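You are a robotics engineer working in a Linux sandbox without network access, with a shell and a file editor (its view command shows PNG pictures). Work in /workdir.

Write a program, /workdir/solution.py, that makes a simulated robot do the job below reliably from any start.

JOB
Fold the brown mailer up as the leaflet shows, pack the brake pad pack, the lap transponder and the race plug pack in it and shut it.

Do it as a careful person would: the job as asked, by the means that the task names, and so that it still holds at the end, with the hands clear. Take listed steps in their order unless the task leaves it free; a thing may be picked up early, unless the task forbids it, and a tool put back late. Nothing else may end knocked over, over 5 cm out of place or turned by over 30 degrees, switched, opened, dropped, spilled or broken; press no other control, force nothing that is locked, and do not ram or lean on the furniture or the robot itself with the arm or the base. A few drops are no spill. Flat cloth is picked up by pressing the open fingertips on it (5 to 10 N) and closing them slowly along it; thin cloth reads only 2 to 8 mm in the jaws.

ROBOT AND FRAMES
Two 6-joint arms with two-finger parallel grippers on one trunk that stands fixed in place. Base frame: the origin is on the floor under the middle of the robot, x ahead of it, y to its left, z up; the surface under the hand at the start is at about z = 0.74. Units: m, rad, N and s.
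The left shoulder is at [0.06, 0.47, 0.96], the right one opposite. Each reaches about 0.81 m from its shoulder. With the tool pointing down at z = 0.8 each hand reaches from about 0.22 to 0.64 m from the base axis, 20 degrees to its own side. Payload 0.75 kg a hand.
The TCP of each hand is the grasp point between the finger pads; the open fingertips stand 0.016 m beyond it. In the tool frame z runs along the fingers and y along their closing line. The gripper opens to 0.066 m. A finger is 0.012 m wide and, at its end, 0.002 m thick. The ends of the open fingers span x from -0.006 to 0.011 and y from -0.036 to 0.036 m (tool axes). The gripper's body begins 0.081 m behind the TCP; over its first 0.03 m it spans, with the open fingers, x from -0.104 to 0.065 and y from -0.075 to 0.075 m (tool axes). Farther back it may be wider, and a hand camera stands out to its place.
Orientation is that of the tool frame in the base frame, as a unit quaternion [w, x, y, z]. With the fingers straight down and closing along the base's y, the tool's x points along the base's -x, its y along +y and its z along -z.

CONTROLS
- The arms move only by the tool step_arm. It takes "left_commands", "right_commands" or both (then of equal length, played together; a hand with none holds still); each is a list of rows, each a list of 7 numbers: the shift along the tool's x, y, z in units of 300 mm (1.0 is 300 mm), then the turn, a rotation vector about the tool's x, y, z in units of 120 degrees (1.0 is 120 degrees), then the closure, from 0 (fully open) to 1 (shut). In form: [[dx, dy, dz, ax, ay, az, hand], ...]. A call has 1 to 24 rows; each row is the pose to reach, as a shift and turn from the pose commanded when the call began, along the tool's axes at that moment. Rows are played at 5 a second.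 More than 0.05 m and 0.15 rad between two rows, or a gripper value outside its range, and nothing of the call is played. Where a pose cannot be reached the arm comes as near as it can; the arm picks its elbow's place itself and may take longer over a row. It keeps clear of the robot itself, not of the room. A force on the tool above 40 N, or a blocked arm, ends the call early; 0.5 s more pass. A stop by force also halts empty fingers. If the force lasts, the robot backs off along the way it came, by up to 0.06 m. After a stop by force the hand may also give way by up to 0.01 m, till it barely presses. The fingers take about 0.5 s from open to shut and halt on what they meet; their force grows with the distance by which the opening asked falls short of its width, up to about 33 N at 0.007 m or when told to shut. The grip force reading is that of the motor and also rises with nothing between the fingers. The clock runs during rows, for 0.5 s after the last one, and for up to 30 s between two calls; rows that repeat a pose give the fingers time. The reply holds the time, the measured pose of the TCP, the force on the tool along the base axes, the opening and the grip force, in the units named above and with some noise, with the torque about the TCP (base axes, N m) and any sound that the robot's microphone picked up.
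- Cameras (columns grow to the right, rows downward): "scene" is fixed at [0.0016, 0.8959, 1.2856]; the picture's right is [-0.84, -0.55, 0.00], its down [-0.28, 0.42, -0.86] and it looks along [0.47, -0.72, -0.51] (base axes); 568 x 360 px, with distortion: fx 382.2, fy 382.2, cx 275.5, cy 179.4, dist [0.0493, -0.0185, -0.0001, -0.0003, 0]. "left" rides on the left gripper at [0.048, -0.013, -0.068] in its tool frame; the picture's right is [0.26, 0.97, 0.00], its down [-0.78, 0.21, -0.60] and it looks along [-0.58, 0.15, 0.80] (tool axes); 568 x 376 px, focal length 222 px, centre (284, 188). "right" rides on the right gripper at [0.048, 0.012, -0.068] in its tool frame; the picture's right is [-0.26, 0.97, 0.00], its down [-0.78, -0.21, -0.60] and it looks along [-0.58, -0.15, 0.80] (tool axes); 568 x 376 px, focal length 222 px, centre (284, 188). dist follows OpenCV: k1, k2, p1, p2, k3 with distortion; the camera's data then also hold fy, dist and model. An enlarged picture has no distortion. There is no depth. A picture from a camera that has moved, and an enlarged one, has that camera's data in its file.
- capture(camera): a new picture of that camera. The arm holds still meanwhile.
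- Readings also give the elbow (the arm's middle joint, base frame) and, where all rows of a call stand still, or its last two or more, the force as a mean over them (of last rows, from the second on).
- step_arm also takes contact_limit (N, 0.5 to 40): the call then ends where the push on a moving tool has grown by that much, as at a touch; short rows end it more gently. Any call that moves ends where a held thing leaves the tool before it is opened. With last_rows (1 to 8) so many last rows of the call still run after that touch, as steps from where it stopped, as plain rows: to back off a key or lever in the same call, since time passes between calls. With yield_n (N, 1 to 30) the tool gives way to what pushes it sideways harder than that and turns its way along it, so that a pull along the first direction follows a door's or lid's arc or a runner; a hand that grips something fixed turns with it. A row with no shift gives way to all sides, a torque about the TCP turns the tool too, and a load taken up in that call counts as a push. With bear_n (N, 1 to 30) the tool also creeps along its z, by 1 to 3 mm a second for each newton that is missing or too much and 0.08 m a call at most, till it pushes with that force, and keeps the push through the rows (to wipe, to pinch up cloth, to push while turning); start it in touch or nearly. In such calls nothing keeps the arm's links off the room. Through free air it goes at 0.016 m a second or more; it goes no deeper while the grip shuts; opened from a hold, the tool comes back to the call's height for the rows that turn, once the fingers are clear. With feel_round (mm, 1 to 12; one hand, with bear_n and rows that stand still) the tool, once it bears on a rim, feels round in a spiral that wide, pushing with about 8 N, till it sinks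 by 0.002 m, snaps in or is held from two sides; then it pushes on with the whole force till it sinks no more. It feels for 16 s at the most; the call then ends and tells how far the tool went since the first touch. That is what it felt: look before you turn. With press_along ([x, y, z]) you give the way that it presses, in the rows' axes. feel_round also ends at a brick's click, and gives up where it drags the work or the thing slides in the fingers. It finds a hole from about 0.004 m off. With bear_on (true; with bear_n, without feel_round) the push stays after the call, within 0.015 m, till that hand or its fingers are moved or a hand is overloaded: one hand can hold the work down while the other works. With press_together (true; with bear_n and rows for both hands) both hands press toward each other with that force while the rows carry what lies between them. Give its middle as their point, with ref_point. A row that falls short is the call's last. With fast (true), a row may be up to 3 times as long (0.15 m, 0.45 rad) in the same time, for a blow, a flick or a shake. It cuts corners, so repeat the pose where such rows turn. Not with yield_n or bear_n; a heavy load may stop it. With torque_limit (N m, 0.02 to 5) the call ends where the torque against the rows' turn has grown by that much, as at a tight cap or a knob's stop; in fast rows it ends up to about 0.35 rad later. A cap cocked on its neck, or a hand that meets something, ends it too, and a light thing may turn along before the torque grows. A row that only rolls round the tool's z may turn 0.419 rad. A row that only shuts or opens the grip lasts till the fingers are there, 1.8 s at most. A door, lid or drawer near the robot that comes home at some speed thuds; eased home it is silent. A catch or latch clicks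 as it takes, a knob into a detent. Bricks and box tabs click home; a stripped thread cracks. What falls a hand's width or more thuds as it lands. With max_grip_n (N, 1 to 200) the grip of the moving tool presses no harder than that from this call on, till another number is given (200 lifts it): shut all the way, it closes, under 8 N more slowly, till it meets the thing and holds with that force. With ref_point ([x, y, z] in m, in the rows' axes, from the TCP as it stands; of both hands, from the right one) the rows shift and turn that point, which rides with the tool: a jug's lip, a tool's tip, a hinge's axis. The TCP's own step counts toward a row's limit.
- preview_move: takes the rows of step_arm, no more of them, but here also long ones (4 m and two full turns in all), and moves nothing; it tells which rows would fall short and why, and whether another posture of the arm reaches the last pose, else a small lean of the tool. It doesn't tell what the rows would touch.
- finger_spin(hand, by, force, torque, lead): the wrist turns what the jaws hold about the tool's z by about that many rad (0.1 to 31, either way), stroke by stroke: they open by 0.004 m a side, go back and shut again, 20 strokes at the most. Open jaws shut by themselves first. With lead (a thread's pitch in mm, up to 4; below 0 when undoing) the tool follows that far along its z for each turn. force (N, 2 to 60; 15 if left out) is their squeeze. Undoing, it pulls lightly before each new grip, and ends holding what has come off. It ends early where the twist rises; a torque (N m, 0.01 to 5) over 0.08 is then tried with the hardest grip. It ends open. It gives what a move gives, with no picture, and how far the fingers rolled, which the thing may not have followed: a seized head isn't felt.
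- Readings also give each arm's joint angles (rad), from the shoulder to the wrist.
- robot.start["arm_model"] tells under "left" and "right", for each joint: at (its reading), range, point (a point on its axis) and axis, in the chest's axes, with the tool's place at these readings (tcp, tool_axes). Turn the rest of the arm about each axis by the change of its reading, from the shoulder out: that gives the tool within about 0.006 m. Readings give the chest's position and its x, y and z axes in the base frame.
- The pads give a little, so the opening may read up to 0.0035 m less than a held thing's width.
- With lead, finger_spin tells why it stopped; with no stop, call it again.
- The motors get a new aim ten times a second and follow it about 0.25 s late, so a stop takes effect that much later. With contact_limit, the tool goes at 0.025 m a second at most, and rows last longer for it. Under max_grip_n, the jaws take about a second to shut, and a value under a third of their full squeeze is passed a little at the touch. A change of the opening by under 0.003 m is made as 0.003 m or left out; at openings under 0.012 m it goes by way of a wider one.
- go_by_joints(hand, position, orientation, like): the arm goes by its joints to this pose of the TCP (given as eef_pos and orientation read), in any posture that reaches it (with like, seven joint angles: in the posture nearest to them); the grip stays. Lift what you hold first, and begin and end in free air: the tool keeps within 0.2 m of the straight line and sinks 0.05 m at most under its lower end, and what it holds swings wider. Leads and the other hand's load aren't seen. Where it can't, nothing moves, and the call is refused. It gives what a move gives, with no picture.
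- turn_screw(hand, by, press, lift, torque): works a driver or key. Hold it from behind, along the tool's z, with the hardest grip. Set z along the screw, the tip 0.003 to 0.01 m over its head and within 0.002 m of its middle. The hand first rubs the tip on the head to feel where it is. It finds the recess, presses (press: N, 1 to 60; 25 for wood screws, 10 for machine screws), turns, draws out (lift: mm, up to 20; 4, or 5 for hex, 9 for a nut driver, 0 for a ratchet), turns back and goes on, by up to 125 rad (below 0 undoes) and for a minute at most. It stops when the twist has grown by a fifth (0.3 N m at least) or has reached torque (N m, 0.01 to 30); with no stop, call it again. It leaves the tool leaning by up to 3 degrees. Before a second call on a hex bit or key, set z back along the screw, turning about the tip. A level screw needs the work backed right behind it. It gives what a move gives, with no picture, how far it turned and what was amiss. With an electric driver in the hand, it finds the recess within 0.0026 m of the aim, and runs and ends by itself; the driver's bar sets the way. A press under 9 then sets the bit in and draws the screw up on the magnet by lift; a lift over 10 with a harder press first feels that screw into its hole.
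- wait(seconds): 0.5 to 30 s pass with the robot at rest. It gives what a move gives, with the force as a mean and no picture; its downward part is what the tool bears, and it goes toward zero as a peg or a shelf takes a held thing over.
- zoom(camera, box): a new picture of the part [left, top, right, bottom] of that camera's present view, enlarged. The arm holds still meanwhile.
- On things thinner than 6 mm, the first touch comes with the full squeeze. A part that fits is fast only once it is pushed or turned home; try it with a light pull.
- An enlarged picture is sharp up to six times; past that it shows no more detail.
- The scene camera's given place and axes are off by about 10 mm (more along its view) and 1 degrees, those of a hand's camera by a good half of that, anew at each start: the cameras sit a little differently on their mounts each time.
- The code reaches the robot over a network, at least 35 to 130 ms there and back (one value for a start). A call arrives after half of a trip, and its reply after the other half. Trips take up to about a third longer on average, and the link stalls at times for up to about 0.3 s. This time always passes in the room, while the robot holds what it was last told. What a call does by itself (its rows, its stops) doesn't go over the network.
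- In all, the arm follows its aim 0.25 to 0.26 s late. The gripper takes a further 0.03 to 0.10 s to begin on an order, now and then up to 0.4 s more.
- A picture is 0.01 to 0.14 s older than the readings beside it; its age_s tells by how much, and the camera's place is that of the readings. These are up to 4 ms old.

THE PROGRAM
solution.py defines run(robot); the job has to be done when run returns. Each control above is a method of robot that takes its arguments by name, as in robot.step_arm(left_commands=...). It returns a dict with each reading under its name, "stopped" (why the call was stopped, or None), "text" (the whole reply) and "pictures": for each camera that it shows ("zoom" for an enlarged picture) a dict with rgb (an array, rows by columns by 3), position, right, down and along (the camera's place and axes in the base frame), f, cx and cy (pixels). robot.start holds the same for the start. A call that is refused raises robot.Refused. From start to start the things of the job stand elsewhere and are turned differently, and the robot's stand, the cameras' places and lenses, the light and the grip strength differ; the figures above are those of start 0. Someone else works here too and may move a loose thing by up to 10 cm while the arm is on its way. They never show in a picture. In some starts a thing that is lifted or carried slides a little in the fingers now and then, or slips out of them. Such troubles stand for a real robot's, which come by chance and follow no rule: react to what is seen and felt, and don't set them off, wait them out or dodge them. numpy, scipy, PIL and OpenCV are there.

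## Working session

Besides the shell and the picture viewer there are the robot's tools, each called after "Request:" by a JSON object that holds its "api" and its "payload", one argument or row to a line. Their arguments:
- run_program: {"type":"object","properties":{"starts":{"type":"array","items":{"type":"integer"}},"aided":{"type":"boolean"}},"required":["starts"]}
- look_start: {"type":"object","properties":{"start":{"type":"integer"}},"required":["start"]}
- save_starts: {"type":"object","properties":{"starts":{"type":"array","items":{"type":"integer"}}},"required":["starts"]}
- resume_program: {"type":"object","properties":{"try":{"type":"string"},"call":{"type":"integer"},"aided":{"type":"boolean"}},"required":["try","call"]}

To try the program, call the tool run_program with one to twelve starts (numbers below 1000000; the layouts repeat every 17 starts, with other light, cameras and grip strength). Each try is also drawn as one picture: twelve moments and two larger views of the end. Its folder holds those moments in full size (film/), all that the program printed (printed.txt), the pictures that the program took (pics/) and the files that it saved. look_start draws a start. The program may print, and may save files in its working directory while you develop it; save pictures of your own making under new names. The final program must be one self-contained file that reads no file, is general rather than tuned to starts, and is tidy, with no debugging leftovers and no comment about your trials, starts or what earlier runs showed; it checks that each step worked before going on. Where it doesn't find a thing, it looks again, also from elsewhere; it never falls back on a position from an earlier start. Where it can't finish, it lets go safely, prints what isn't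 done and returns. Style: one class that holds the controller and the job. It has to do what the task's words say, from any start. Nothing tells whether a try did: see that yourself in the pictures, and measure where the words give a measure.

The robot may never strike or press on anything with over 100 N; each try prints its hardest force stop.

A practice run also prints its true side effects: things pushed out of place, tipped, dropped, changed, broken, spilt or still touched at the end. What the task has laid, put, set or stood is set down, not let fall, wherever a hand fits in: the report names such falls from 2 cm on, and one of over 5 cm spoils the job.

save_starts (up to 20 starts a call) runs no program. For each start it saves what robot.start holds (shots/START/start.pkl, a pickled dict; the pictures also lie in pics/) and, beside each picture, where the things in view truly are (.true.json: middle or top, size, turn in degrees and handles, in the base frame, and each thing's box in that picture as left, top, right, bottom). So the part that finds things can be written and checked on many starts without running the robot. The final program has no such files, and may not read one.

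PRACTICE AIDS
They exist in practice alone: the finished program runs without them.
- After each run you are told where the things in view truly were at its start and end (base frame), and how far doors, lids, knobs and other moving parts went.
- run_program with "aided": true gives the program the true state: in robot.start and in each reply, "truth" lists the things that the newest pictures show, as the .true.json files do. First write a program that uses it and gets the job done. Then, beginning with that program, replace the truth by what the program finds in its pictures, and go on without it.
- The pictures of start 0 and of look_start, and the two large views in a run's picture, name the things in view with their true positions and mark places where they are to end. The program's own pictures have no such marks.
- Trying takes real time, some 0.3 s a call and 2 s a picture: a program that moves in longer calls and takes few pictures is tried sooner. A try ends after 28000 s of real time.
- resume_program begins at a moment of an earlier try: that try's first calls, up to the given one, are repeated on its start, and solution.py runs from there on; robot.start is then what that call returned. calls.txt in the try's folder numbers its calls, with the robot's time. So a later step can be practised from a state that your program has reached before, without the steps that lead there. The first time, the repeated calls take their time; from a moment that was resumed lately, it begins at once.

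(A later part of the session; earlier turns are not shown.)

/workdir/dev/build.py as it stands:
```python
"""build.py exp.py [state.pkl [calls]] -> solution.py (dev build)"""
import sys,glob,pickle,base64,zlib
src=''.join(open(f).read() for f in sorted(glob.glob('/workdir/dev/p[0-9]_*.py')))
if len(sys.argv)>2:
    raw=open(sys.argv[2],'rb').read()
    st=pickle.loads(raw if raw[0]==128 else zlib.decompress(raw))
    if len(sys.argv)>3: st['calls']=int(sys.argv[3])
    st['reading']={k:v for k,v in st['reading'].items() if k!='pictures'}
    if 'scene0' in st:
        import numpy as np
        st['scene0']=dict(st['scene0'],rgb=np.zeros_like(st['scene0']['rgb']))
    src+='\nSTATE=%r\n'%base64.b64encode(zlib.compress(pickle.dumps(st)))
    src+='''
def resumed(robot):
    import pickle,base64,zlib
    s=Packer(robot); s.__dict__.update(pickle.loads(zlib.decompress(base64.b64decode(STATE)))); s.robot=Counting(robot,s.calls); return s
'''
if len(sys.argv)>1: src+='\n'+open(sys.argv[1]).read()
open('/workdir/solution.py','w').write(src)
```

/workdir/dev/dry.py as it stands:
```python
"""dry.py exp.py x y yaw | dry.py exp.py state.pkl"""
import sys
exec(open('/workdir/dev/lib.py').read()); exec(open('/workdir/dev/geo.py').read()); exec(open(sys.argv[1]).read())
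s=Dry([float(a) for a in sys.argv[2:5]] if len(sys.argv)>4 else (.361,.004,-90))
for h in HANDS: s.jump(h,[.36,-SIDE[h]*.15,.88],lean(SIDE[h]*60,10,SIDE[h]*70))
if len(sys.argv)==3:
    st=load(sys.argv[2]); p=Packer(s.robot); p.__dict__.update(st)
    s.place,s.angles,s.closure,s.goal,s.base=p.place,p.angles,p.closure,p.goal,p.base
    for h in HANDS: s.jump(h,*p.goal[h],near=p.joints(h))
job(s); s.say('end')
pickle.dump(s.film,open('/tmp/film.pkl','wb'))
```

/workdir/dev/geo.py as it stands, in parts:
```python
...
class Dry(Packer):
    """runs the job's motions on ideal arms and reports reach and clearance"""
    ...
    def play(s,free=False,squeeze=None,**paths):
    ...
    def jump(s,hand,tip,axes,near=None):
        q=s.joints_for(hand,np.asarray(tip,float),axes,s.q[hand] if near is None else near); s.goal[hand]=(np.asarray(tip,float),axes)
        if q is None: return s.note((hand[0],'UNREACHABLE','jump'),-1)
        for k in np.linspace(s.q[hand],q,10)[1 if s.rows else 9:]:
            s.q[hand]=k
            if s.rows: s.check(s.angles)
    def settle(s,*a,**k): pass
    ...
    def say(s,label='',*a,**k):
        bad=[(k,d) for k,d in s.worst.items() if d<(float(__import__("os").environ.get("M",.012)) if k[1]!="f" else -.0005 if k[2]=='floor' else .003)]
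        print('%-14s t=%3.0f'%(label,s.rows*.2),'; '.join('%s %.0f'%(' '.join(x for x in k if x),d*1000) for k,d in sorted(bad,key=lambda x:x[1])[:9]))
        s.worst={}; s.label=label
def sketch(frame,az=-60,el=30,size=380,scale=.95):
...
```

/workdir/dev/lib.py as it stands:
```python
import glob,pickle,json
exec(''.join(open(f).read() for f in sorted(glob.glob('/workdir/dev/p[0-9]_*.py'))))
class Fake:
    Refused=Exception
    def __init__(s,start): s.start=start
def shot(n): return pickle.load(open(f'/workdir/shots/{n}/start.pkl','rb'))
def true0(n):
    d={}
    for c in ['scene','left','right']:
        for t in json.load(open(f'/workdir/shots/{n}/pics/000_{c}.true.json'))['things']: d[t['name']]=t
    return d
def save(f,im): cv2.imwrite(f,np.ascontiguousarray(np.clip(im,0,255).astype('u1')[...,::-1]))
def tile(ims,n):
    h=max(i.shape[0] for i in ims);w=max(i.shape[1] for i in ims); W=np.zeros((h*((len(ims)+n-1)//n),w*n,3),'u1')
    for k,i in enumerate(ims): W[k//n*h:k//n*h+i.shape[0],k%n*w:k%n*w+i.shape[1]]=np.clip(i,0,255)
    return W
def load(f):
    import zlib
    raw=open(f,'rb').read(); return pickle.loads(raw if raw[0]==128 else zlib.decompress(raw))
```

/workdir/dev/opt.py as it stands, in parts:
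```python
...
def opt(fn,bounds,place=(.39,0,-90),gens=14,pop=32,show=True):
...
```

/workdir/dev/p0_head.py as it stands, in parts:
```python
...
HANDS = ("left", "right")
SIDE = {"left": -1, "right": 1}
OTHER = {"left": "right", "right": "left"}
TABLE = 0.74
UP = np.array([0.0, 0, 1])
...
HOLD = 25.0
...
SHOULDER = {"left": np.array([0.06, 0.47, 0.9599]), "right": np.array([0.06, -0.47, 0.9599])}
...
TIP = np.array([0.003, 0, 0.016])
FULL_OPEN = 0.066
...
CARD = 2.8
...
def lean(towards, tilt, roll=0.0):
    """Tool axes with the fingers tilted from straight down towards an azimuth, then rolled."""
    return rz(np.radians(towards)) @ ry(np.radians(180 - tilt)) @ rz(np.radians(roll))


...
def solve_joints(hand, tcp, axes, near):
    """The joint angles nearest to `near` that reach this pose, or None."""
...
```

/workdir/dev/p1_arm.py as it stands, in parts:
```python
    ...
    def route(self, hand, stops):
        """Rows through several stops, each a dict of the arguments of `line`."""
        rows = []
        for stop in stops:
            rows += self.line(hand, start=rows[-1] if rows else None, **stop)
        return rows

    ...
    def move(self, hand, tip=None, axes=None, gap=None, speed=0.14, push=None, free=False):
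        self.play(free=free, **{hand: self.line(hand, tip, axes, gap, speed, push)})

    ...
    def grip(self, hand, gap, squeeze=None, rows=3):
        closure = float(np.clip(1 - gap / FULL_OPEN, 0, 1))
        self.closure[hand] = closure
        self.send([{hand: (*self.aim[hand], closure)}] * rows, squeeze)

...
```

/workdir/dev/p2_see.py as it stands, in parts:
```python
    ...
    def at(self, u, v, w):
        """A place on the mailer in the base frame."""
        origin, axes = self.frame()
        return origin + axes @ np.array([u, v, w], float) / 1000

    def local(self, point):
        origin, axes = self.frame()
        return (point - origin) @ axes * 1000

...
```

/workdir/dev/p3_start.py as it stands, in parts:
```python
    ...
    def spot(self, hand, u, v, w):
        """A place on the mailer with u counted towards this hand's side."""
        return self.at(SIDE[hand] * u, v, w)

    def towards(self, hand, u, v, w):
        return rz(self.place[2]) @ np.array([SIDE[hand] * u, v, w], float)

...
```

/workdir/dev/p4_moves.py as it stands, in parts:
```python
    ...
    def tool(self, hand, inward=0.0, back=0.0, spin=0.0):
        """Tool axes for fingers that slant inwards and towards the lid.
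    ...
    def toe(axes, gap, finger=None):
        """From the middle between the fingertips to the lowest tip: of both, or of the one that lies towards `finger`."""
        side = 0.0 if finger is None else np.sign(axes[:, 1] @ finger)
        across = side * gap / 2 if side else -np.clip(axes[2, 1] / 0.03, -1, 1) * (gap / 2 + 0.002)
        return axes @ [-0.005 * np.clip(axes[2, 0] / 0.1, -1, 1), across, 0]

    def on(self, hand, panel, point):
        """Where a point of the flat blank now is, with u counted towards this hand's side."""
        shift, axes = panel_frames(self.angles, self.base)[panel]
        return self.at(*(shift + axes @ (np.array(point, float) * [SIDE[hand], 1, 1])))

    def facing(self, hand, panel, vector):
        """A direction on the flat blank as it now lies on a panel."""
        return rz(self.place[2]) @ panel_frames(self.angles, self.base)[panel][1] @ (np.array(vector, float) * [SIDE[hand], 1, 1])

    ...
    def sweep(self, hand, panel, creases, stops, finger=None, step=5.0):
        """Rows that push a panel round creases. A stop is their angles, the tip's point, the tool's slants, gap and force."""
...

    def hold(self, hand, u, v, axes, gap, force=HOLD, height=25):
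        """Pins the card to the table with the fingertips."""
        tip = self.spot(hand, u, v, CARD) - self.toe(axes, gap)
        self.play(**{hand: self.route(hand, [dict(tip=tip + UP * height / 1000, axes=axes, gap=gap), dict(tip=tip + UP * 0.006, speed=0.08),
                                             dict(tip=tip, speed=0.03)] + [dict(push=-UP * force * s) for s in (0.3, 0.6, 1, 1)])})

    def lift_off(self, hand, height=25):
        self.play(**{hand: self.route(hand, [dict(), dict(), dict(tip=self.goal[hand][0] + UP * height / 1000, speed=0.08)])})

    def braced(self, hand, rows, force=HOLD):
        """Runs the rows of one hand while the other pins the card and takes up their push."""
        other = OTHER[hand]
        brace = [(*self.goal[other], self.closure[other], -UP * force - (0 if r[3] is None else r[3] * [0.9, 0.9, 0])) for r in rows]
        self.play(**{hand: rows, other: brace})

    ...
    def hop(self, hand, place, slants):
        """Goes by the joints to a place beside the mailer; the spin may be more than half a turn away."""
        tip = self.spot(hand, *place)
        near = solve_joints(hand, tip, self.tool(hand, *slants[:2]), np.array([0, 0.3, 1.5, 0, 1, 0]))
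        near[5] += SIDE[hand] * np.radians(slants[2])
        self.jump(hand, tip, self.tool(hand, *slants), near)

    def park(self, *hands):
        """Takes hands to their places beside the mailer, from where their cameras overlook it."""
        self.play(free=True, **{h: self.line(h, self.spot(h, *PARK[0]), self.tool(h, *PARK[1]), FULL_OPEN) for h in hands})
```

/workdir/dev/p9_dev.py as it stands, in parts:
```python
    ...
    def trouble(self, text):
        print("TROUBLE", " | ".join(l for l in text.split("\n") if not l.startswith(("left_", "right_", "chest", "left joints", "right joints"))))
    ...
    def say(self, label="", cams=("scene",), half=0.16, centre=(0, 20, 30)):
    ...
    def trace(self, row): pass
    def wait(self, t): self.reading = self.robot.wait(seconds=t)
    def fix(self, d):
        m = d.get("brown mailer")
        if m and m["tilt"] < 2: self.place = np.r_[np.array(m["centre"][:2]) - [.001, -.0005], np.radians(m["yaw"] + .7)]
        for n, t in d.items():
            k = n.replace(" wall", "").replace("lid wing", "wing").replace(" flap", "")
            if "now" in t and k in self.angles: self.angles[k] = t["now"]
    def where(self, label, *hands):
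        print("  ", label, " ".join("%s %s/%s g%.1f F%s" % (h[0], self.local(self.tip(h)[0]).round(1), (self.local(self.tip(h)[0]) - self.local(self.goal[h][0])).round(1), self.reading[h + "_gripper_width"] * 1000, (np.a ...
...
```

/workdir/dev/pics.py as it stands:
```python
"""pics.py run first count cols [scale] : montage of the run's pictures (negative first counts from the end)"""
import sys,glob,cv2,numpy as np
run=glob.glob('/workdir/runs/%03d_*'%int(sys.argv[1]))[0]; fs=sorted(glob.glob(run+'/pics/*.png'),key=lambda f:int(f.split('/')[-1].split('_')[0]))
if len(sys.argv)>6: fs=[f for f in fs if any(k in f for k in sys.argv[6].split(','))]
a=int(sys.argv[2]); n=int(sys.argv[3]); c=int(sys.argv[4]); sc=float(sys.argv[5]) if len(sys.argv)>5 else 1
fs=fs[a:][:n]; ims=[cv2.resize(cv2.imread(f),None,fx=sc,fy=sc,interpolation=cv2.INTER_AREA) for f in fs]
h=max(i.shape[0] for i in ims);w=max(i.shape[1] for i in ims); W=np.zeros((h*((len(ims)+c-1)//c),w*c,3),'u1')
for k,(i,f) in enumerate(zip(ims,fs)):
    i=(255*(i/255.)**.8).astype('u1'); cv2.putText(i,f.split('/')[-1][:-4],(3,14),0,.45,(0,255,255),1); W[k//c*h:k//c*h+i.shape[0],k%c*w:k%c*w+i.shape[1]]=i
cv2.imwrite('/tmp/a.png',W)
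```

Request:
{"api": "resume_program", "payload": {
  "try": "038_start5",
  "call": 234,
  "aided": true
}}

```text
start 5: the program ran to its end; ended at 459 s after 48 calls; force stops 0; side effects: none; picture: runs/040_start5/film.png
truly, at the start (base frame, m): brown mailer middle [0.361, 0.004, 0.741], turned -90.0 degrees; brake pad pack middle [0.498, 0.306, 0.748], turned 74.0 degrees; brown mailer inside top [0.365, 0.004, 0.743], turned -90.0 degrees; lap transponder middle [0.56, -0.348, 0.749], turned 84.0 degrees; race plug pack middle [0.412, -0.36, 0.751], turned 53.0 degrees; brown mailer left outer wall middle [0.362, 0.122, 0.741], turned to -0.0 degrees (shut 90.0, open 0.0); brown mailer left front ear middle [0.28, 0.113, 0.741], turned to -0.0 degrees (shut 90.0, open 0.0); brown mailer front wall middle [0.278, 0.005, 0.741], turned to 0.0 degrees (shut 90.0, open 0.0); brown mailer left wall top middle [0.363, 0.155, 0.741], turned to 0.0 degrees (shut 90.0, open 0.0); brown mailer left back ear middle [0.444, 0.112, 0.741], turned to 0.0 degrees (shut 90.0, open 0.0); brown mailer back wall middle [0.445, 0.003, 0.741], turned to -0.0 degrees (shut 90.0, open 0.0); brown mailer left inner wall middle [0.363, 0.187, 0.741], turned to 0.0 degrees (shut 90.0, open 0.0); brown mailer right outer wall middle [0.361, -0.114, 0.741], turned to -0.0 degrees (shut 90.0, open 0.0); brown mailer right front ear middle [0.279, -0.104, 0.741], turned to -0.0 degrees (shut 90.0, open 0.0); brown mailer left lid wing middle [0.528, 0.101, 0.741], turned to 0.0 degrees (shut 90.0, open 0.0); brown mailer lid middle [0.527, 0.003, 0.741], turned to -0.0 degrees (shut 90.0, open 0.0)
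truly, at the end (base frame, m): brown mailer middle [0.37, 0.0, 0.741], turned -91.0 degrees; brake pad pack middle [0.498, 0.306, 0.748], turned 74.0 degrees; brown mailer inside top [0.374, 0.0, 0.743], turned -91.0 degrees; race plug pack middle [0.412, -0.36, 0.751], turned 53.0 degrees; brown mailer left lid wing middle [0.422, 0.098, 0.853], turned to 0.0 degrees (shut 90.0, open 0.0); brown mailer right lid wing middle [0.418, -0.099, 0.853], turned to 0.1 degrees (shut 90.0, open 0.0); brown mailer left wall top middle [0.371, 0.086, 0.801], turned to 80.2 degrees (shut 90.0, open 0.0); brown mailer right wall top middle [0.368, -0.085, 0.801], turned to 80.3 degrees (shut 90.0, open 0.0); brown mailer left outer wall middle [0.371, 0.089, 0.771], turned to 89.6 degrees (shut 90.0, open 0.0); brown mailer right outer wall middle [0.368, -0.088, 0.771], turned to 89.6 degrees (shut 90.0, open 0.0); brown mailer left inner wall middle [0.371, 0.082, 0.773], turned to 99.0 degrees (shut 90.0, open 0.0); brown mailer right inner wall middle [0.368, -0.081, 0.773], turned to 98.9 degrees (shut 90.0, open 0.0); brown mailer right back ear middle [0.398, -0.085, 0.77], turned to 89.5 degrees (shut 90.0, open 0.0); brown mailer tuck flap middle [0.414, -0.001, 0.931], turned to 0.5 degrees (shut 90.0, open 0.0); brown mailer lid middle [0.42, -0.001, 0.853], turned to 5.1 degrees (shut 90.0, open 0.0); brown mailer front wall middle [0.316, 0.001, 0.771], turned to 91.0 degrees (shut 90.0, open 0.0)
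truly, parts that move: brown mailer left outer wall turns from 90 (shut) to 0 (open) degrees: -0 at the start, -0 to 90.5 on the way, 89.6 at the end; brown mailer left front ear turns from 90 (shut) to 0 (open) degrees: -0 at the start, -0 to 99.8 on the way, 89.8 at the end; brown mailer front wall turns from 90 (shut) to 0 (open) degrees: 0 at the start, 0 to 91.1 on the way, 91 at the end; brown mailer left wall top turns from 90 (shut) to 0 (open) degrees: 0 at the start, -0.4 to 97.8 on the way, 80.2 at the end; brown mailer left back ear turns from 90 (shut) to 0 (open) degrees: 0 at the start, 0 to 91.1 on the way, 89.5 at the end; brown mailer back wall turns from 90 (shut) to 0 (open) degrees: -0 at the start, -0 to 89.3 on the way, 89.3 at the end; brown mailer left inner wall turns from 90 (shut) to 0 (open) degrees: 0 at the start, 0 to 107.9 on the way, 99 at the end; brown mailer right outer wall turns from 90 (shut) to 0 (open) degrees: -0 at the start, -0 to 89.6 on the way, 89.6 at the end
[held t=388 #238] BW=88.0 FW=87.9 LBE=90.9 LFE=99.8 lid=5.3 RBE=89.5 RIW=98.9 ROW=89.6 RWT=80.3 | M [-0.  0.  1.] -1.7 t0 | r [33.  -2.4  3.6]/[ 1.7  0.9 -1.1]
[raised t=400 #243] LIW=18.9 LWT=14.5 | M [0. 1. 1.] -0.7 t0 | l [-169.8   -7.2   41.6]/[-2.9  0.2 -3.4] r [33.5 -0.8  3.4]/[ 1.1  0.8 -1.3]
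[bent t=403 #247] LIW=5.8 LWT=1.2 | M [0. 1. 1.] -0.7 t0 | l [-189.6   -6.7   43.1]/[0.4 0.7 0.6] r [33.2 -0.4  3.5]/[ 0.8  1.2 -1.2]
[under t=406 #249] LOW=1.7 | M [0. 1. 1.] -0.7 t0 | l [-179.2   -6.1   25.6]/[ 0.4 -0.1 -0.1] r [33.2 -0.4  3.6]/[ 0.8  1.2 -1.1]
[48 t=412 #252] LIW=12.2 LOW=49.4 LWT=8.6 RFE=89.5 | M [0. 1. 1.] -0.7 t0 | l [-123.    -4.3  112.5]/[-0.9  1.7  0.9] r [33.2 -0.4  3.5]/[ 0.8  1.2 -1.2]
[rest t=416 #255] LIW=5.8 LOW=23.8 LWT=1.3 | M [0. 1. 1.] -0.7 t0 | l [-212.    -6.5   43.3]/[-0.5  0.1 -0.3] r [33.1 -0.4  3.5]/[ 0.7  1.3 -1.1]
[over t=428 #259] LIW=17.5 LOW=89.1 LWT=70.3 | M [0. 1. 1.] -0.7 t0 | l [-50.4  -4.9  68.1]/[-0.5  1.1 -2.2] r [32.9 -0.3  3.5]/[ 0.5  1.4 -1.1]
[free t=436 #264] LIW=15.4 LOW=88.1 LWT=76.4 | M [-0. -0.  1.] 0.3 t0 | l [-51.7  -6.1  66.2]/[-1.8 -0.1 -4.1]
[down t=446 #268] FW=91.1 LFE=92.5 LIW=52.6 LOW=89.1 LWT=97.8 | M [1. 1. 1.] -0.7 t0 | l [-74.8  -6.2  23.1]/[ 0.5  0.  -0.3]
[eased t=447 #270] LFE=90.9 LIW=51.0 | M [0. 0. 3.] -0.7 t1 | l [-74.5  -6.7  26.2]/[ 0.5 -0.7 -1.8]
   pinch l [-85.9  -5.3  27.6]/[ 0.1  0.7 -0.4] g8.8 F[ 5.  4. -7.]
[pinch t=449 #272] LBE=89.5 LFE=89.5 LIW=107.9 LOW=89.9 LWT=72.2 | M [0. 1. 3.] -0.7 t0 | l [-85.9  -5.3  27.6]/[ 0.1  0.7 -0.4]
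   push 14 l [-87.7  -6.7  25.7]/[-1.7 -0.7 -2.3] g8.8 F[-7. -3.  6.]
TROUBLE time: 450.6
   push 20 l [-87.7  -6.8  25. ]/[-1.7 -0.8 -3. ] g8.8 F[-3. -2. 11.]
TROUBLE time: 451.8
[let go t=454 #277] BW=89.3 LIW=99.0 LWT=80.2 | M [-1.  1.  1.] -0.7 t0 | l [-87.9  -6.9  23.4]/[-0.2 -0.1 -1.5]
[side t=459 #282]  | M [-1.  1.  1.] -0.7 t0 |
```

```bash
cd /workdir
python3 - <<'EOF'
exec(open('/workdir/dev/lib.py').read())
print({k:v for k,v in true0(5)['race plug pack'].items()}, true0(5)['brown mailer inside'])
for n in range(17):
    d=true0(n); m=d['brown mailer']; o='%2d M %.2f %5.2f %4d |'%(n,*m['centre'][:2],m['yaw'])
    for k in ('brake pad pack','lap transponder','race plug pack'):
        t=d.get(k)
        if t:
            h='left' if t['centre'][1]>0 else 'right'
            o+=' %.2f %5.2f %4d r%.2f %s|'%(*t['centre'][:2],t['yaw'],np.linalg.norm(np.array(t['centre'][:2])-SHOULDER[h][:2]),[int(x*1000) for x in t['size']])
        else: o+=' none |'
    print(o)
EOF
```

```text
{'name': 'race plug pack', 'centre': [0.412, -0.36, 0.751], 'size': [0.085, 0.024, 0.022], 'yaw': 53.0, 'tilt': 0, 'foot_top_z': [0.74, 0.762], 'box': [160, 146, 212, 170]} {'name': 'brown mailer inside', 'top': [0.365, 0.004, 0.743], 'size': [0.132, 0.081], 'yaw': -90.0}
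 0 M 0.48  0.20   33 | 0.31  0.51   66 r0.25 [75, 50, 17]| 0.48 -0.12 -170 r0.55 [58, 42, 18]| 0.52 -0.26  111 r0.50 [85, 24, 22]|
 1 M 0.45 -0.12 -134 | 0.47  0.14  172 r0.53 [75, 50, 17]| 0.49 -0.46  -38 r0.43 [58, 42, 18]| 0.36 -0.41   45 r0.31 [85, 24, 22]|
 2 M 0.29 -0.07 -105 | 0.36  0.30  111 r0.35 [75, 50, 17]| 0.27 -0.40 -169 r0.22 [58, 42, 18]| 0.39 -0.29   20 r0.38 [85, 24, 22]|
 3 M 0.34 -0.12  -81 | 0.42  0.21 -102 r0.45 [75, 50, 17]| 0.40 -0.42 -158 r0.34 [58, 42, 18]| 0.52 -0.37  149 r0.47 [85, 24, 22]|
 4 M 0.32  0.04  -87 | 0.32  0.39 -108 r0.27 [75, 50, 17]| 0.34 -0.24   98 r0.36 [58, 42, 18]| 0.48 -0.17   52 r0.51 [85, 24, 22]|
 5 M 0.36  0.00  -90 | 0.50  0.31   74 r0.47 [75, 50, 17]| 0.56 -0.35   84 r0.51 [58, 42, 18]| 0.41 -0.36   53 r0.37 [85, 24, 22]|
 6 M 0.36 -0.15  -86 | 0.36  0.32  158 r0.33 [75, 50, 17]| 0.56 -0.37  133 r0.51 [58, 42, 18]| 0.67 -0.31  116 r0.63 [85, 24, 22]|
 7 M 0.31 -0.16 -102 | 0.43  0.19 -173 r0.46 [75, 50, 17]| 0.45 -0.45  169 r0.39 [58, 42, 18]| 0.23 -0.44   79 r0.17 [85, 24, 22]|
 8 M 0.37 -0.08 -109 | 0.50  0.26 -168 r0.49 [75, 50, 17]| 0.60 -0.31 -151 r0.57 [58, 42, 18]| 0.42 -0.35  123 r0.38 [85, 24, 22]|
 9 M 0.29 -0.09  -91 | 0.46  0.29   44 r0.44 [75, 50, 17]| 0.39 -0.41 -176 r0.33 [58, 42, 18]| 0.27 -0.49  -62 r0.21 [85, 24, 22]|
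10 M 0.31  0.01 -106 | 0.42  0.29  158 r0.41 [75, 50, 17]| 0.52 -0.17  -13 r0.54 [58, 42, 18]| 0.40 -0.29  153 r0.38 [85, 24, 22]|
11 M 0.36  0.02  -63 | 0.44  0.35 -152 r0.40 [75, 50, 17]| 0.51 -0.21  -81 r0.52 [58, 42, 18]| 0.33 -0.39 -152 r0.28 [85, 24, 22]|
12 M 0.34  0.04 -107 | 0.38  0.34  122 r0.35 [75, 50, 17]| 0.40 -0.26  148 r0.40 [58, 42, 18]| 0.56 -0.34 -107 r0.52 [85, 24, 22]|
13 M 0.33 -0.05 -109 | 0.39  0.22  121 r0.41 [75, 50, 17]| 0.36 -0.36  113 r0.32 [58, 42, 18]| 0.39 -0.46  -20 r0.33 [85, 24, 22]|
14 M 0.36  0.07  -78 | 0.33  0.32  167 r0.31 [75, 50, 17]| 0.45 -0.35   59 r0.40 [58, 42, 18]| 0.30 -0.26  153 r0.31 [85, 24, 22]|
15 M 0.41 -0.14  -20 | 0.45  0.35 -161 r0.40 [75, 50, 17]| 0.51 -0.36  -83 r0.47 [58, 42, 18]| 0.41 -0.33 -162 r0.37 [85, 24, 22]|
16 M 0.33  0.03  -83 | 0.39  0.38  100 r0.34 [75, 50, 17]| 0.51 -0.13  -85 r0.57 [58, 42, 18]| 0.44 -0.25   17 r0.44 [85, 24, 22]|
```

```bash
cd /workdir && cat > dev/e14.py <<'EOF'
L,R='left','right'
def pack(s,h,name,u):
    t=s.known[name]; c=np.array(t['centre']); width=t['size'][1]; V=5
    best=None
    for az in (t['yaw'],t['yaw']+180):
        A=lean(az,20,180); tip=np.r_[c[:2],TABLE+.008]
        q=solve_joints(h,tip,A,np.array([0,.3,1.5,0,1,0]))
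        if q is not None and (best is None or abs(q[5])<abs(best[0][5])): best=(q,A)
    q,A=best
    s.jump(h,tip+UP*.09,A,q); s.move(h,tip+UP*.03,gap=min(width+.024,.066),free=True); s.settle(h); s.say('above',cams=(h,))
    s.move(h,tip,speed=.05); s.grip(h,0,squeeze=14,rows=7); s.where('gripped',h)
    s.move(h,tip+UP*.12); s.where('lifted',h); s.say('lifted',cams=(h,))
    s.hop(h,(170,-40,125),(0,20,-90)); A=s.goal[h][1]
    s.move(h,s.at(u,V,95),free=True); s.settle(h); s.say('over',cams=(h,OTHER[h]))
    s.play(**{h:s.route(h,[dict(tip=s.at(u,V,20),speed=.08),dict(tip=s.at(u,V,10),speed=.03)])}); s.where('down',h)
def out(s,h):
    s.move(h,s.goal[h][0]+UP*.09); s.park(h); d=s.say('packed',cams=(h,OTHER[h],'scene')); s.fix(d)
    for n in ('brake pad pack','lap transponder','race plug pack'):
        if n in d: print('   ',n,s.local(np.array(d[n]['centre'])).round(0),d[n]['yaw'],d[n]['tilt'])
def job(s):
    V=5
    s.known={'brake pad pack':dict(centre=[.498,.306],yaw=74,size=[.075,.05]),'lap transponder':dict(centre=[.56,-.348],yaw=84,size=[.058,.042]),'race plug pack':dict(centre=[.412,-.36],yaw=53,size=[.085,.024])}
    pack(s,L,'brake pad pack',-26); s.grip(L,.057); out(s,L)
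    pack(s,R,'lap transponder',31)
    s.play(squeeze=200,right=s.route(R,[dict(tip=s.at(53-g/2,V,11),gap=g/1000) for g in (46,50,54,58,62,66,66)])); s.where('spread',R)
    s.move(R,s.at(18,V,32),speed=.06); s.say('spread',cams=(R,L))
    s.play(right=s.route(R,[dict(tip=s.at(-4,V,32),gap=0,speed=.03),dict(tip=s.at(-4,V,11),speed=.06)]+[dict(tip=s.at(c,V,11),gap=g/1000) for c,g in ((-4,6),(-4,12),(-3,18),(-1,22),(1,26),(3,30),(5,34),(5,34))])); s.where('spread',R)
    out(s,R)
    pack(s,R,'race plug pack',4); s.grip(R,.031); out(s,R)
def run(robot):
    s=resumed(robot); job(s)
EOF
python3 dev/dry.py dev/e14.py runs/040_start5/s282.pkl 2>&1 | grep -v TROUBLE; python3 dev/build.py dev/e14.py runs/040_start5/s282.pkl
```

```text
above          t=  1 
lifted         t=  6 
over           t=  8 l cam tuck 9
packed         t= 16 l cam tuck 9; l cam lid 10
Traceback (most recent call last):
  File "/workdir/dev/dry.py", line 10, in <module>
    job(s); s.say('end')
    ~~~^^^
  File "<string>", line 23, in job
  File "<string>", line 19, in out
TypeError: argument of type 'NoneType' is not iterable
```

```bash
cd /workdir && sed -i 's/        s.worst={}; s.label=label$/        s.worst={}; s.label=label; return {}/' dev/geo.py && sed -i 's/lean(az,20,180)/lean(az,23,180)/; s/(0,20,-90)/(0,23,-90)/' dev/e14.py && python3 dev/dry.py dev/e14.py runs/040_start5/s282.pkl 2>&1 | grep -v TROUBLE; python3 dev/build.py dev/e14.py runs/040_start5/s282.pkl
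```

```text
above          t=  1 
lifted         t=  6 
over           t=  8 
packed         t= 16 
above          t= 17 
lifted         t= 22 
over           t= 23 
spread         t= 28 r f right top 1; r f right inner 1
packed         t= 37 
above          t= 38 
lifted         t= 43 
over           t= 44 
packed         t= 53 
end            t= 53 
```

Request:
{"api": "resume_program", "payload": {
  "try": "040_start5",
  "call": 282,
  "aided": true
}}

```text
start 5: the program ran to its end; ended at 542 s after 70 calls; force stops 0; side effects: none; picture: runs/041_start5/film.png
truly, at the start (base frame, m): brown mailer middle [0.361, 0.004, 0.741], turned -90.0 degrees; brake pad pack middle [0.498, 0.306, 0.748], turned 74.0 degrees; brown mailer inside top [0.365, 0.004, 0.743], turned -90.0 degrees; lap transponder middle [0.56, -0.348, 0.749], turned 84.0 degrees; race plug pack middle [0.412, -0.36, 0.751], turned 53.0 degrees; brown mailer left outer wall middle [0.362, 0.122, 0.741], turned to -0.0 degrees (shut 90.0, open 0.0); brown mailer left front ear middle [0.28, 0.113, 0.741], turned to -0.0 degrees (shut 90.0, open 0.0); brown mailer front wall middle [0.278, 0.005, 0.741], turned to 0.0 degrees (shut 90.0, open 0.0); brown mailer left wall top middle [0.363, 0.155, 0.741], turned to 0.0 degrees (shut 90.0, open 0.0); brown mailer left back ear middle [0.444, 0.112, 0.741], turned to 0.0 degrees (shut 90.0, open 0.0); brown mailer back wall middle [0.445, 0.003, 0.741], turned to -0.0 degrees (shut 90.0, open 0.0); brown mailer left inner wall middle [0.363, 0.187, 0.741], turned to 0.0 degrees (shut 90.0, open 0.0); brown mailer right outer wall middle [0.361, -0.114, 0.741], turned to -0.0 degrees (shut 90.0, open 0.0);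 brown mailer right front ear middle [0.279, -0.104, 0.741], turned to -0.0 degrees (shut 90.0, open 0.0); brown mailer left lid wing middle [0.528, 0.101, 0.741], turned to 0.0 degrees (shut 90.0, open 0.0); brown mailer lid middle [0.527, 0.003, 0.741], turned to -0.0 degrees (shut 90.0, open 0.0)
truly, at the end (base frame, m): brown mailer middle [0.369, 0.0, 0.741], turned -89.0 degrees; brake pad pack middle [0.377, 0.045, 0.751], turned -8.0 degrees; brown mailer inside top [0.373, 0.0, 0.743], turned -89.0 degrees; lap transponder middle [0.372, -0.05, 0.752], turned -170.0 degrees; race plug pack middle [0.367, -0.006, 0.754], turned -179.0 degrees; brown mailer left lid wing middle [0.417, 0.1, 0.853], turned to 0.0 degrees (shut 90.0, open 0.0); brown mailer right lid wing middle [0.422, -0.097, 0.853], turned to 0.1 degrees (shut 90.0, open 0.0); brown mailer left wall top middle [0.367, 0.085, 0.801], turned to 80.2 degrees (shut 90.0, open 0.0); brown mailer right wall top middle [0.371, -0.085, 0.801], turned to 80.3 degrees (shut 90.0, open 0.0); brown mailer left outer wall middle [0.367, 0.088, 0.771], turned to 89.6 degrees (shut 90.0, open 0.0); brown mailer right outer wall middle [0.371, -0.089, 0.771], turned to 89.6 degrees (shut 90.0, open 0.0); brown mailer left inner wall middle [0.367, 0.081, 0.773], turned to 99.0 degrees (shut 90.0, open 0.0); brown mailer right inner wall middle [0.371, -0.081, 0.773], turned to 98.9 degrees (shut 90.0, open 0.0); brown mailer right back ear middle [0.401, -0.084, 0.77], turned to 89.5 degrees (shut 90.0, open 0.0); brown mailer tuck flap middle [0.413, 0.001, 0.931], turned to 0.5 degrees (shut 90.0, open 0.0); brown mailer lid middle [0.419, 0.001, 0.853], turned to 5.1 degrees (shut 90.0, open 0.0)
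truly, parts that move: brown mailer left outer wall turns from 90 (shut) to 0 (open) degrees: -0 at the start, -0 to 90.5 on the way, 89.6 at the end; brown mailer left front ear turns from 90 (shut) to 0 (open) degrees: -0 at the start, -0 to 99.8 on the way, 89.7 at the end; brown mailer front wall turns from 90 (shut) to 0 (open) degrees: 0 at the start, 0 to 91.1 on the way, 90 at the end; brown mailer left wall top turns from 90 (shut) to 0 (open) degrees: 0 at the start, -0.4 to 97.8 on the way, 80.2 at the end; brown mailer left back ear turns from 90 (shut) to 0 (open) degrees: 0 at the start, 0 to 91.1 on the way, 89.5 at the end; brown mailer back wall turns from 90 (shut) to 0 (open) degrees: -0 at the start, -0 to 89.5 on the way, 89.5 at the end; brown mailer left inner wall turns from 90 (shut) to 0 (open) degrees: 0 at the start, 0 to 107.9 on the way, 99 at the end; brown mailer right outer wall turns from 90 (shut) to 0 (open) degrees: -0 at the start, -0 to 89.6 on the way, 89.6 at the end
[above t=462 #285]  | M [0. 1. 1.] -0.7 t0 | l [-306.   127.9   38.3]/[0.2 0.5 0.3]
   gripped l [-307.4  126.2    5.7]/[-1.2 -1.2 -2.3] g49.3 F[-2. -4.  3.]
   lifted l [-305.8  128.6  126.3]/[ 0.4  1.2 -1.7] g49.3 F[ 0.  1. -7.]
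[lifted t=468 #289]  | M [0. 1. 1.] -0.7 t0 | l [-305.8  128.6  126.3]/[ 0.4  1.2 -1.7]
[over t=473 #295]  | M [0. 1. 1.] -0.7 t0 | l [-26.    4.7  95.1]/[-0.  -0.3  0.1]
   down l [-25.6   4.6   9.7]/[ 0.4 -0.4 -0.3] g49.3 F[-9. -5.  4.]
[packed t=482 #302]  | M [0. 0. 1.] -0.7 t0 | 
    brake pad pack [-24.   4.  11.] -1.0 0
    race plug pack [360.  46.  11.] 53.0 0
[above t=487 #307]  | M [0. 1. 1.] -0.7 t0 | r [347.7 193.7  38.3]/[ 0.2 -0.1  0.3]
   gripped r [346.5 196.8   8.3]/[-1.   2.9  0.3] g41.5 F[-0.  1.  2.]
   lifted r [347.9 192.2 123.5]/[ 0.4 -1.7 -4.5] g41.5 F[ 0. -0. -7.]
[lifted t=494 #311]  | M [0. 1. 1.] -0.7 t0 | r [347.9 192.2 123.5]/[ 0.4 -1.7 -4.5]
[over t=501 #318]  | M [0. 1. 1.] -0.7 t0 | r [29.8  4.3 93.3]/[-1.2 -0.7 -1.7]
   down r [31.3  5.  11.4]/[0.3 0.  1.4] g41.5 F[ 7. -4.  4.]
   spread r [20.8  7.  13.3]/[0.8 2.  2.3] g65.6 F[13. -5.  6.]
[spread t=506 #323]  | M [0. 1. 1.] 1.3 t0 | r [19.2  3.9 28.5]/[ 1.2 -1.1 -3.5]
   spread r [ 1.9  3.9 12.7]/[-3.1 -1.1  1.7] g34.3 F[-16.   7.  -3.]
[packed t=515 #329]  | M [0. 1. 1.] 1.3 t0 | 
    brake pad pack [-44.  10.  11.] -8.0 0
    lap transponder [50.  3. 12.] -171.0 0
    race plug pack [362.  33.  11.] 53.0 0
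[above t=520 #334] FW=90.0 | M [1. 1. 1.] -0.7 t0 | r [361.5  32.9  38. ]/[-0.1 -0.4 -0. ]
   gripped r [361.5  34.1   7.4]/[-0.1  0.8 -0.6] g23.1 F[ 4. -8.  3.]
   lifted r [361.   32.8 124.6]/[-0.6 -0.5 -3.4] g23.1 F[ 0. -0. -6.]
[lifted t=526 #338]  | M [1. 1. 1.] -0.7 t0 | r [361.   32.8 124.6]/[-0.6 -0.5 -3.4]
[over t=533 #345]  | M [1. 1. 1.] -0.7 t0 | r [ 3.4  3.8 93.8]/[-0.6 -1.2 -1.2]
   down r [ 3.9  5.1 10.7]/[-0.1  0.1  0.7] g23.1 F[10. -6.  3.]
[packed t=542 #352]  | M [1. 1. 1.] -0.7 t0 | 
    brake pad pack [-44.  10.  11.] -8.0 0
    lap transponder [51.  3. 12.] -170.0 0
    race plug pack [ 6. -1. 14.] -179.0 0
```

```bash
cd /workdir && python3 dev/pics.py 41 -12 12 3 0.8
```

```text
(no output)
```

View /tmp/a.png

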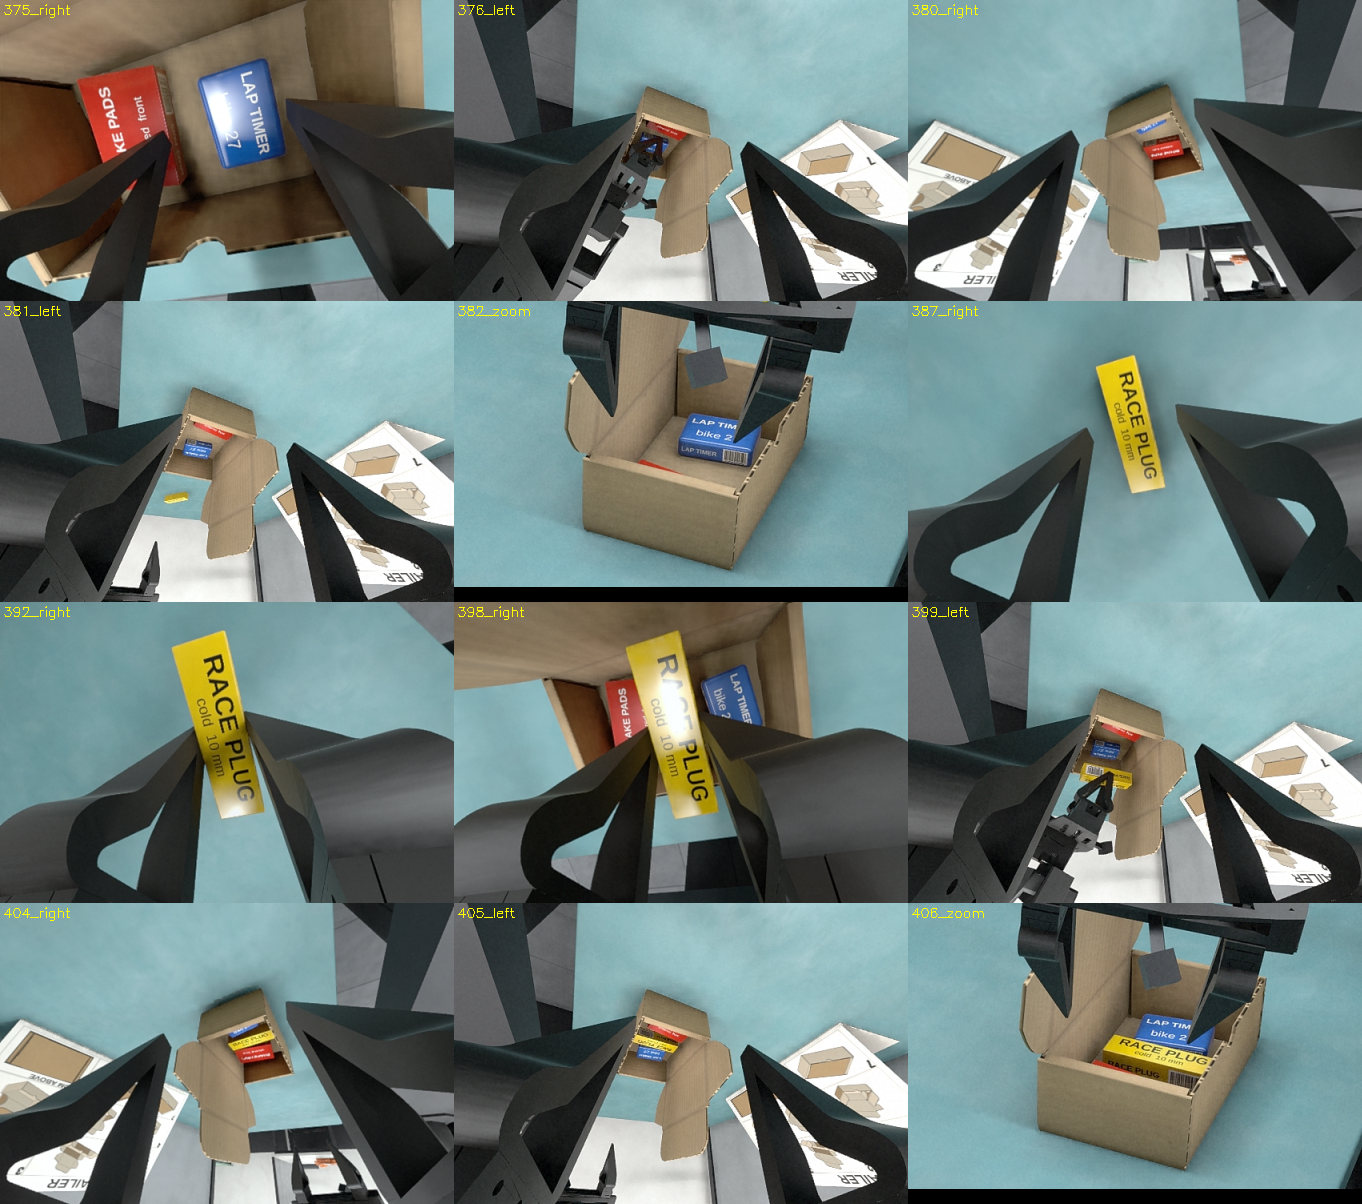

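```bash
cd /workdir
cat > dev/e15.py <<'EOF'
L,R='left','right'
def pinched(s,h,panel,point,slant,gap=0):
    z=s.facing(h,panel,(-np.sin(np.radians(slant)),-np.cos(np.radians(slant)),0)); y=s.facing(h,panel,(0,0,SIDE[h]))
    return s.on(h,panel,(*point,CARD/2)),np.c_[np.cross(y,z),y,z],1-gap/FULL_OPEN,None
def bend(s,grips,angles):
    before=dict(s.angles); n=int(np.ceil(max(abs(a-before[k]) for k,a in angles.items())/5)); rows={h:[] for h in grips}
    for f in np.arange(1,n+1)/n:
        s.angles.update({k:before[k]+f*(a-before[k]) for k,a in angles.items()})
        for h in grips: rows[h].append(pinched(s,h,*grips[h])); s.trace(rows[h][-1])
    s.play(**rows)
def take(s,grips,back):
    rows={}
    for h in grips:
        tip,A,_,_=pinched(s,h,*grips[h])
        rows[h]=s.route(h,[dict(tip=tip-A[:,2]*back,axes=A,gap=.04),dict(tip=tip,speed=.08)]+[dict(gap=0)]*4)
    s.play(squeeze=200,**rows)
def leave(s,hands,back):
    s.play(**{h:s.route(h,[dict(gap=.04)]*3+[dict(tip=s.goal[h][0]-s.goal[h][1][:,2]*back)]) for h in hands})
def wings(s):
    G={h:(h+' wing',(92,172),68) for h in HANDS}; W=[h+' wing' for h in HANDS]
    take(s,G,.06); s.where('pinch',L,R); s.say('pinched')
    bend(s,G,dict.fromkeys(W,78)); s.wait(5); s.say('78')
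    bend(s,G,dict.fromkeys(W,40)); leave(s,HANDS,.06); s.fix(s.say('bent',cams=('scene',L,R)))
    T=(70,4,0); P=(112.3,176)
    st=lambda a,f:(a,P,T,.0055+.035*np.sin(np.radians(a)),f)
    S=[st(25,0),st(42,1),st(65,2),st(90,3),st(115,3),st(135,3),st(154,2)]
    S[0]=(*S[0][:3],.035,0)
    rows={h:s.sweep(h,h+' wing',h+' wing',S[:4],s.towards(h,0,-1,0)) for h in HANDS}
    s.angles.update(dict.fromkeys(W,42))
    s.play(**{h:s.route(h,[dict(tip=r[0][0]-r[0][1][:,2]*.04,axes=r[0][1],gap=.035),dict(tip=r[0][0],speed=.07)]) for h,r in rows.items()})
    s.play(**rows); s.say('90',cams=('scene',L,R))
    s.play(**{h:s.sweep(h,h+' wing',h+' wing',S[3:],s.towards(h,0,-1,0)) for h in HANDS}); s.wait(6); s.where('over',L,R); s.say('154',cams=('scene',L,R))
    s.play(**{h:s.sweep(h,h+' wing',h+' wing',[(*k[:4],0) for k in S[:1:-1]],s.towards(h,0,-1,0),8) for h in HANDS}); s.angles.update(dict.fromkeys(W,90))
    s.park(L,R); s.fix(s.say('wings',cams=('scene',L,R)))
def shut(s):
    H=s.tool(L,32,8,0)
    s.hold(L,92,-15,H,.05,force=22,w=61); s.fix(s.say('held',cams=(R,L)))
    G={R:('tuck',(22,231),33)}
    s.move(R,s.spot(R,150,10,270))
    take(s,G,.065); s.say('pinched')
    bend(s,G,dict(tuck=105,lid=-5)); s.wait(4); s.say('105')
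    bend(s,G,dict(tuck=55,lid=5)); leave(s,[R],.065); s.fix(s.say('tuck',cams=('scene',R)))
    f=s.towards(R,0,-1,0); P=(5,249); C=['lid','tuck']; T=(18,10,0)
    a,t=s.angles['lid'],s.angles['tuck']
    st=[((a,t-20),P,(18,-10,0),.066,0),((a+3,t+5),P,(18,-10,0),.066,1),((20,90),P,(18,0,0),.066,2.5),((48,112),P,T,.066,3),((60,112),P,T,.066,3),((70,103),P,T,.066,2)]
    rows=s.sweep(R,'tuck',C,st[:4],f); s.angles.update(lid=a,tuck=t)
    s.play(right=s.route(R,[dict(tip=rows[0][0]+UP*.05,axes=rows[0][1],gap=.066),dict(tip=rows[0][0],speed=.07)]))
    s.braced(R,rows,22); s.say('48',cams=('scene',L,R))
    s.braced(R,s.sweep(R,'tuck',C,st[3:],f,3),22); s.say('70',cams=('scene',L,R))
    s.move(R,s.goal[R][0]+s.towards(R,0,-.012,.004),speed=.04); s.move(R,s.goal[R][0]+UP*.045); s.fix(s.say('released',cams=('scene',L,R)))
    T=(18,0,0); st=[((55,),(0,200),T,0,0),((70,),(0,200),T,0,2),((91,),(0,200),T,0,5)]
    rows=s.sweep(R,'lid','lid',st,step=3); s.move(R,*rows[0][:2],gap=0)
    s.braced(R,rows,22); s.wait(4); s.trouble(s.reading['text']); s.say('pressed',cams=('scene',))
    s.lift_off(R,50); s.lift_off(L,30); s.park(L,R); s.wait(5); s.say('shut',cams=('scene',L,R))
def job(s):
    wings(s); shut(s)
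def run(robot):
    s=resumed(robot); job(s)
EOF
python3 - <<'EOF'
p=open('/workdir/dev/p4_moves.py').read()
p=p.replace("force=HOLD, height=25):","force=HOLD, height=25, w=CARD):").replace("tip = self.spot(hand, u, v, CARD) - self.toe(axes, gap)","tip = self.spot(hand, u, v, w) - self.toe(axes, gap)")
open('/workdir/dev/p4_moves.py','w').write(p)
EOF
python3 dev/dry.py dev/e15.py runs/041_start5/s352.pkl 2>&1 | grep -v TROUBLE; python3 dev/build.py dev/e15.py runs/041_start5/s352.pkl
```

```text
pinched        t=  4 l f left wing -1; r f right wing -1
78             t= 13 l UNREACHABLE -1000; r UNREACHABLE -1000; l f left wing -8; r f right wing -8; l limit 2; r limit 2
bent           t= 16 l UNREACHABLE -1000; r UNREACHABLE -1000; r f right wing -8; l f left wing -8; r limit 0; l limit 2
90             t= 22 r f right wing -5; l f left wing -5; l limit 2; r limit 2
154            t= 32 r f right wing -0; l f left wing 1; l f lid 2; r f lid 2
wings          t= 38 l f left wing -11; r f right wing -0; r f lid 2; l f lid 2
held           t= 41 l f left outer 1; l f left top 1; l f left inner 3
pinched        t= 45 r f tuck -1; l f left outer 1; l f left top 1; l f left inner 3
105            t= 54 r f tuck -1; r FLIP -1; l f left outer 1; l f left top 1; r f right wing 1; l house tuck 2; l f left inner 3; r q4 6; r rail right top 8
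tuck           t= 58 r f tuck -1; l f left outer 1; l f left top 1; l f left inner 3; r f right wing 3; l house tuck 4
48             t= 68 r UNREACHABLE -1000; hands Lhouse Rhouse -12; r f tuck -12; r f lid -7; l f left outer 1; l f left top 1; l house tuck 1; r reach 1; l f left inner 3
70             t= 71 hands Lhouse Rhouse -14; l f left outer 1; l f left top 1; r f tuck 1; r f lid 2; l f left inner 3
released       t= 72 hands Lhouse Rhouse -14; r f lid 0; l f left outer 1; l f left top 1; l f left inner 3
pressed        t= 80 hands Lhouse Rhouse -15; r f lid 0; l f left outer 1; l f left top 1; l f left inner 3
shut           t= 90 hands Lhouse Rhouse -15; r f lid 0; l f left outer 1; l f left top 1; l f left inner 3
end            t= 90 
```

```bash
cd /workdir && cat > /tmp/t1.py <<'EOF'
exec(open('/workdir/dev/opt.py').read()); exec(open('/workdir/dev/e15.py').read())
s=Dry((.37,0,-90)); s.angles.update({'front':90,'back':89.5,'lid':5})
def q(tip,A):
    q=solve_joints(R,tip-A@TIP,A,np.array([.8,.6,1.5,0,.9,0.])); return None if q is None else q.round(2)
for sl in (30,40,50,68):
    for a in (0,40,78):
        s.angles['right wing']=a; print('wing',sl,a,q(*pinched(s,R,'right wing',(92,172),sl)[:2]))
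for sl in (15,33,60):
    for a in (0,35,70,100):
        s.angles['tuck']=a; print('tuck',sl,a,q(*pinched(s,R,'tuck',(22,231),sl)[:2]))
EOF
python3 /tmp/t1.py
```

```text
wing 30 0 [ 0.67  0.45  1.67  0.57  0.71 -1.31]
wing 30 40 [ 0.84  0.36  1.85 -0.1   0.36  0.04]
wing 30 78 [ 1.02  0.45  1.71 -0.72  0.68  1.31]
wing 40 0 [ 0.61  0.44  1.77  0.94  0.66 -1.68]
wing 40 40 [ 0.84  0.33  1.99 -0.3   0.07  0.24]
wing 40 78 [ 1.07  0.44  1.82 -1.12  0.64  1.71]
wing 50 0 [ 0.55  0.46  1.84  1.3   0.71 -2.05]
wing 50 40 [ 0.83  0.34  2.11  0.01 -0.24 -0.08]
wing 50 78 [ 1.11  0.47  1.91 -1.49  0.7   2.1 ]
wing 68 0 [ 0.47  0.57  1.91 -1.42 -0.97  0.63]
wing 68 40 [ 0.81  0.46  2.24 -0.05 -0.79 -0.04]
wing 68 78 [ 1.18  0.58  1.99  1.22 -0.99 -0.58]
tuck 15 0 [ 0.86  0.62  1.09  0.12  1.18 -0.75]
tuck 15 35 [ 1.07  0.43  1.59 -0.75  0.65 -0.09]
tuck 15 70 [ 1.23  0.57  1.81 -1.85  0.96  0.88]
tuck 15 100 [ 1.23  0.87  1.74 -2.22  1.5   1.08]
tuck 33 0 [ 0.77  0.49  1.41  0.49  0.83 -1.08]
tuck 33 35 [ 0.96  0.34  1.82 -0.82  0.18 -0.07]
tuck 33 70 [ 1.11  0.49  2.01 -2.42  0.81  1.3 ]
tuck 33 100 [ 1.11  0.78  1.95 -2.63  1.43  1.23]
tuck 60 0 [ 0.65  0.47  1.71  1.44  0.74 -2.02]
tuck 60 35 [ 0.76  0.4   1.96 -0.91 -0.54 -0.11]
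tuck 60 70 [ 0.84  0.51  2.09 -0.29 -0.91 -1.19]
tuck 60 100 [ 0.84  0.7   2.05 -0.23 -1.32 -1.7 ]
```

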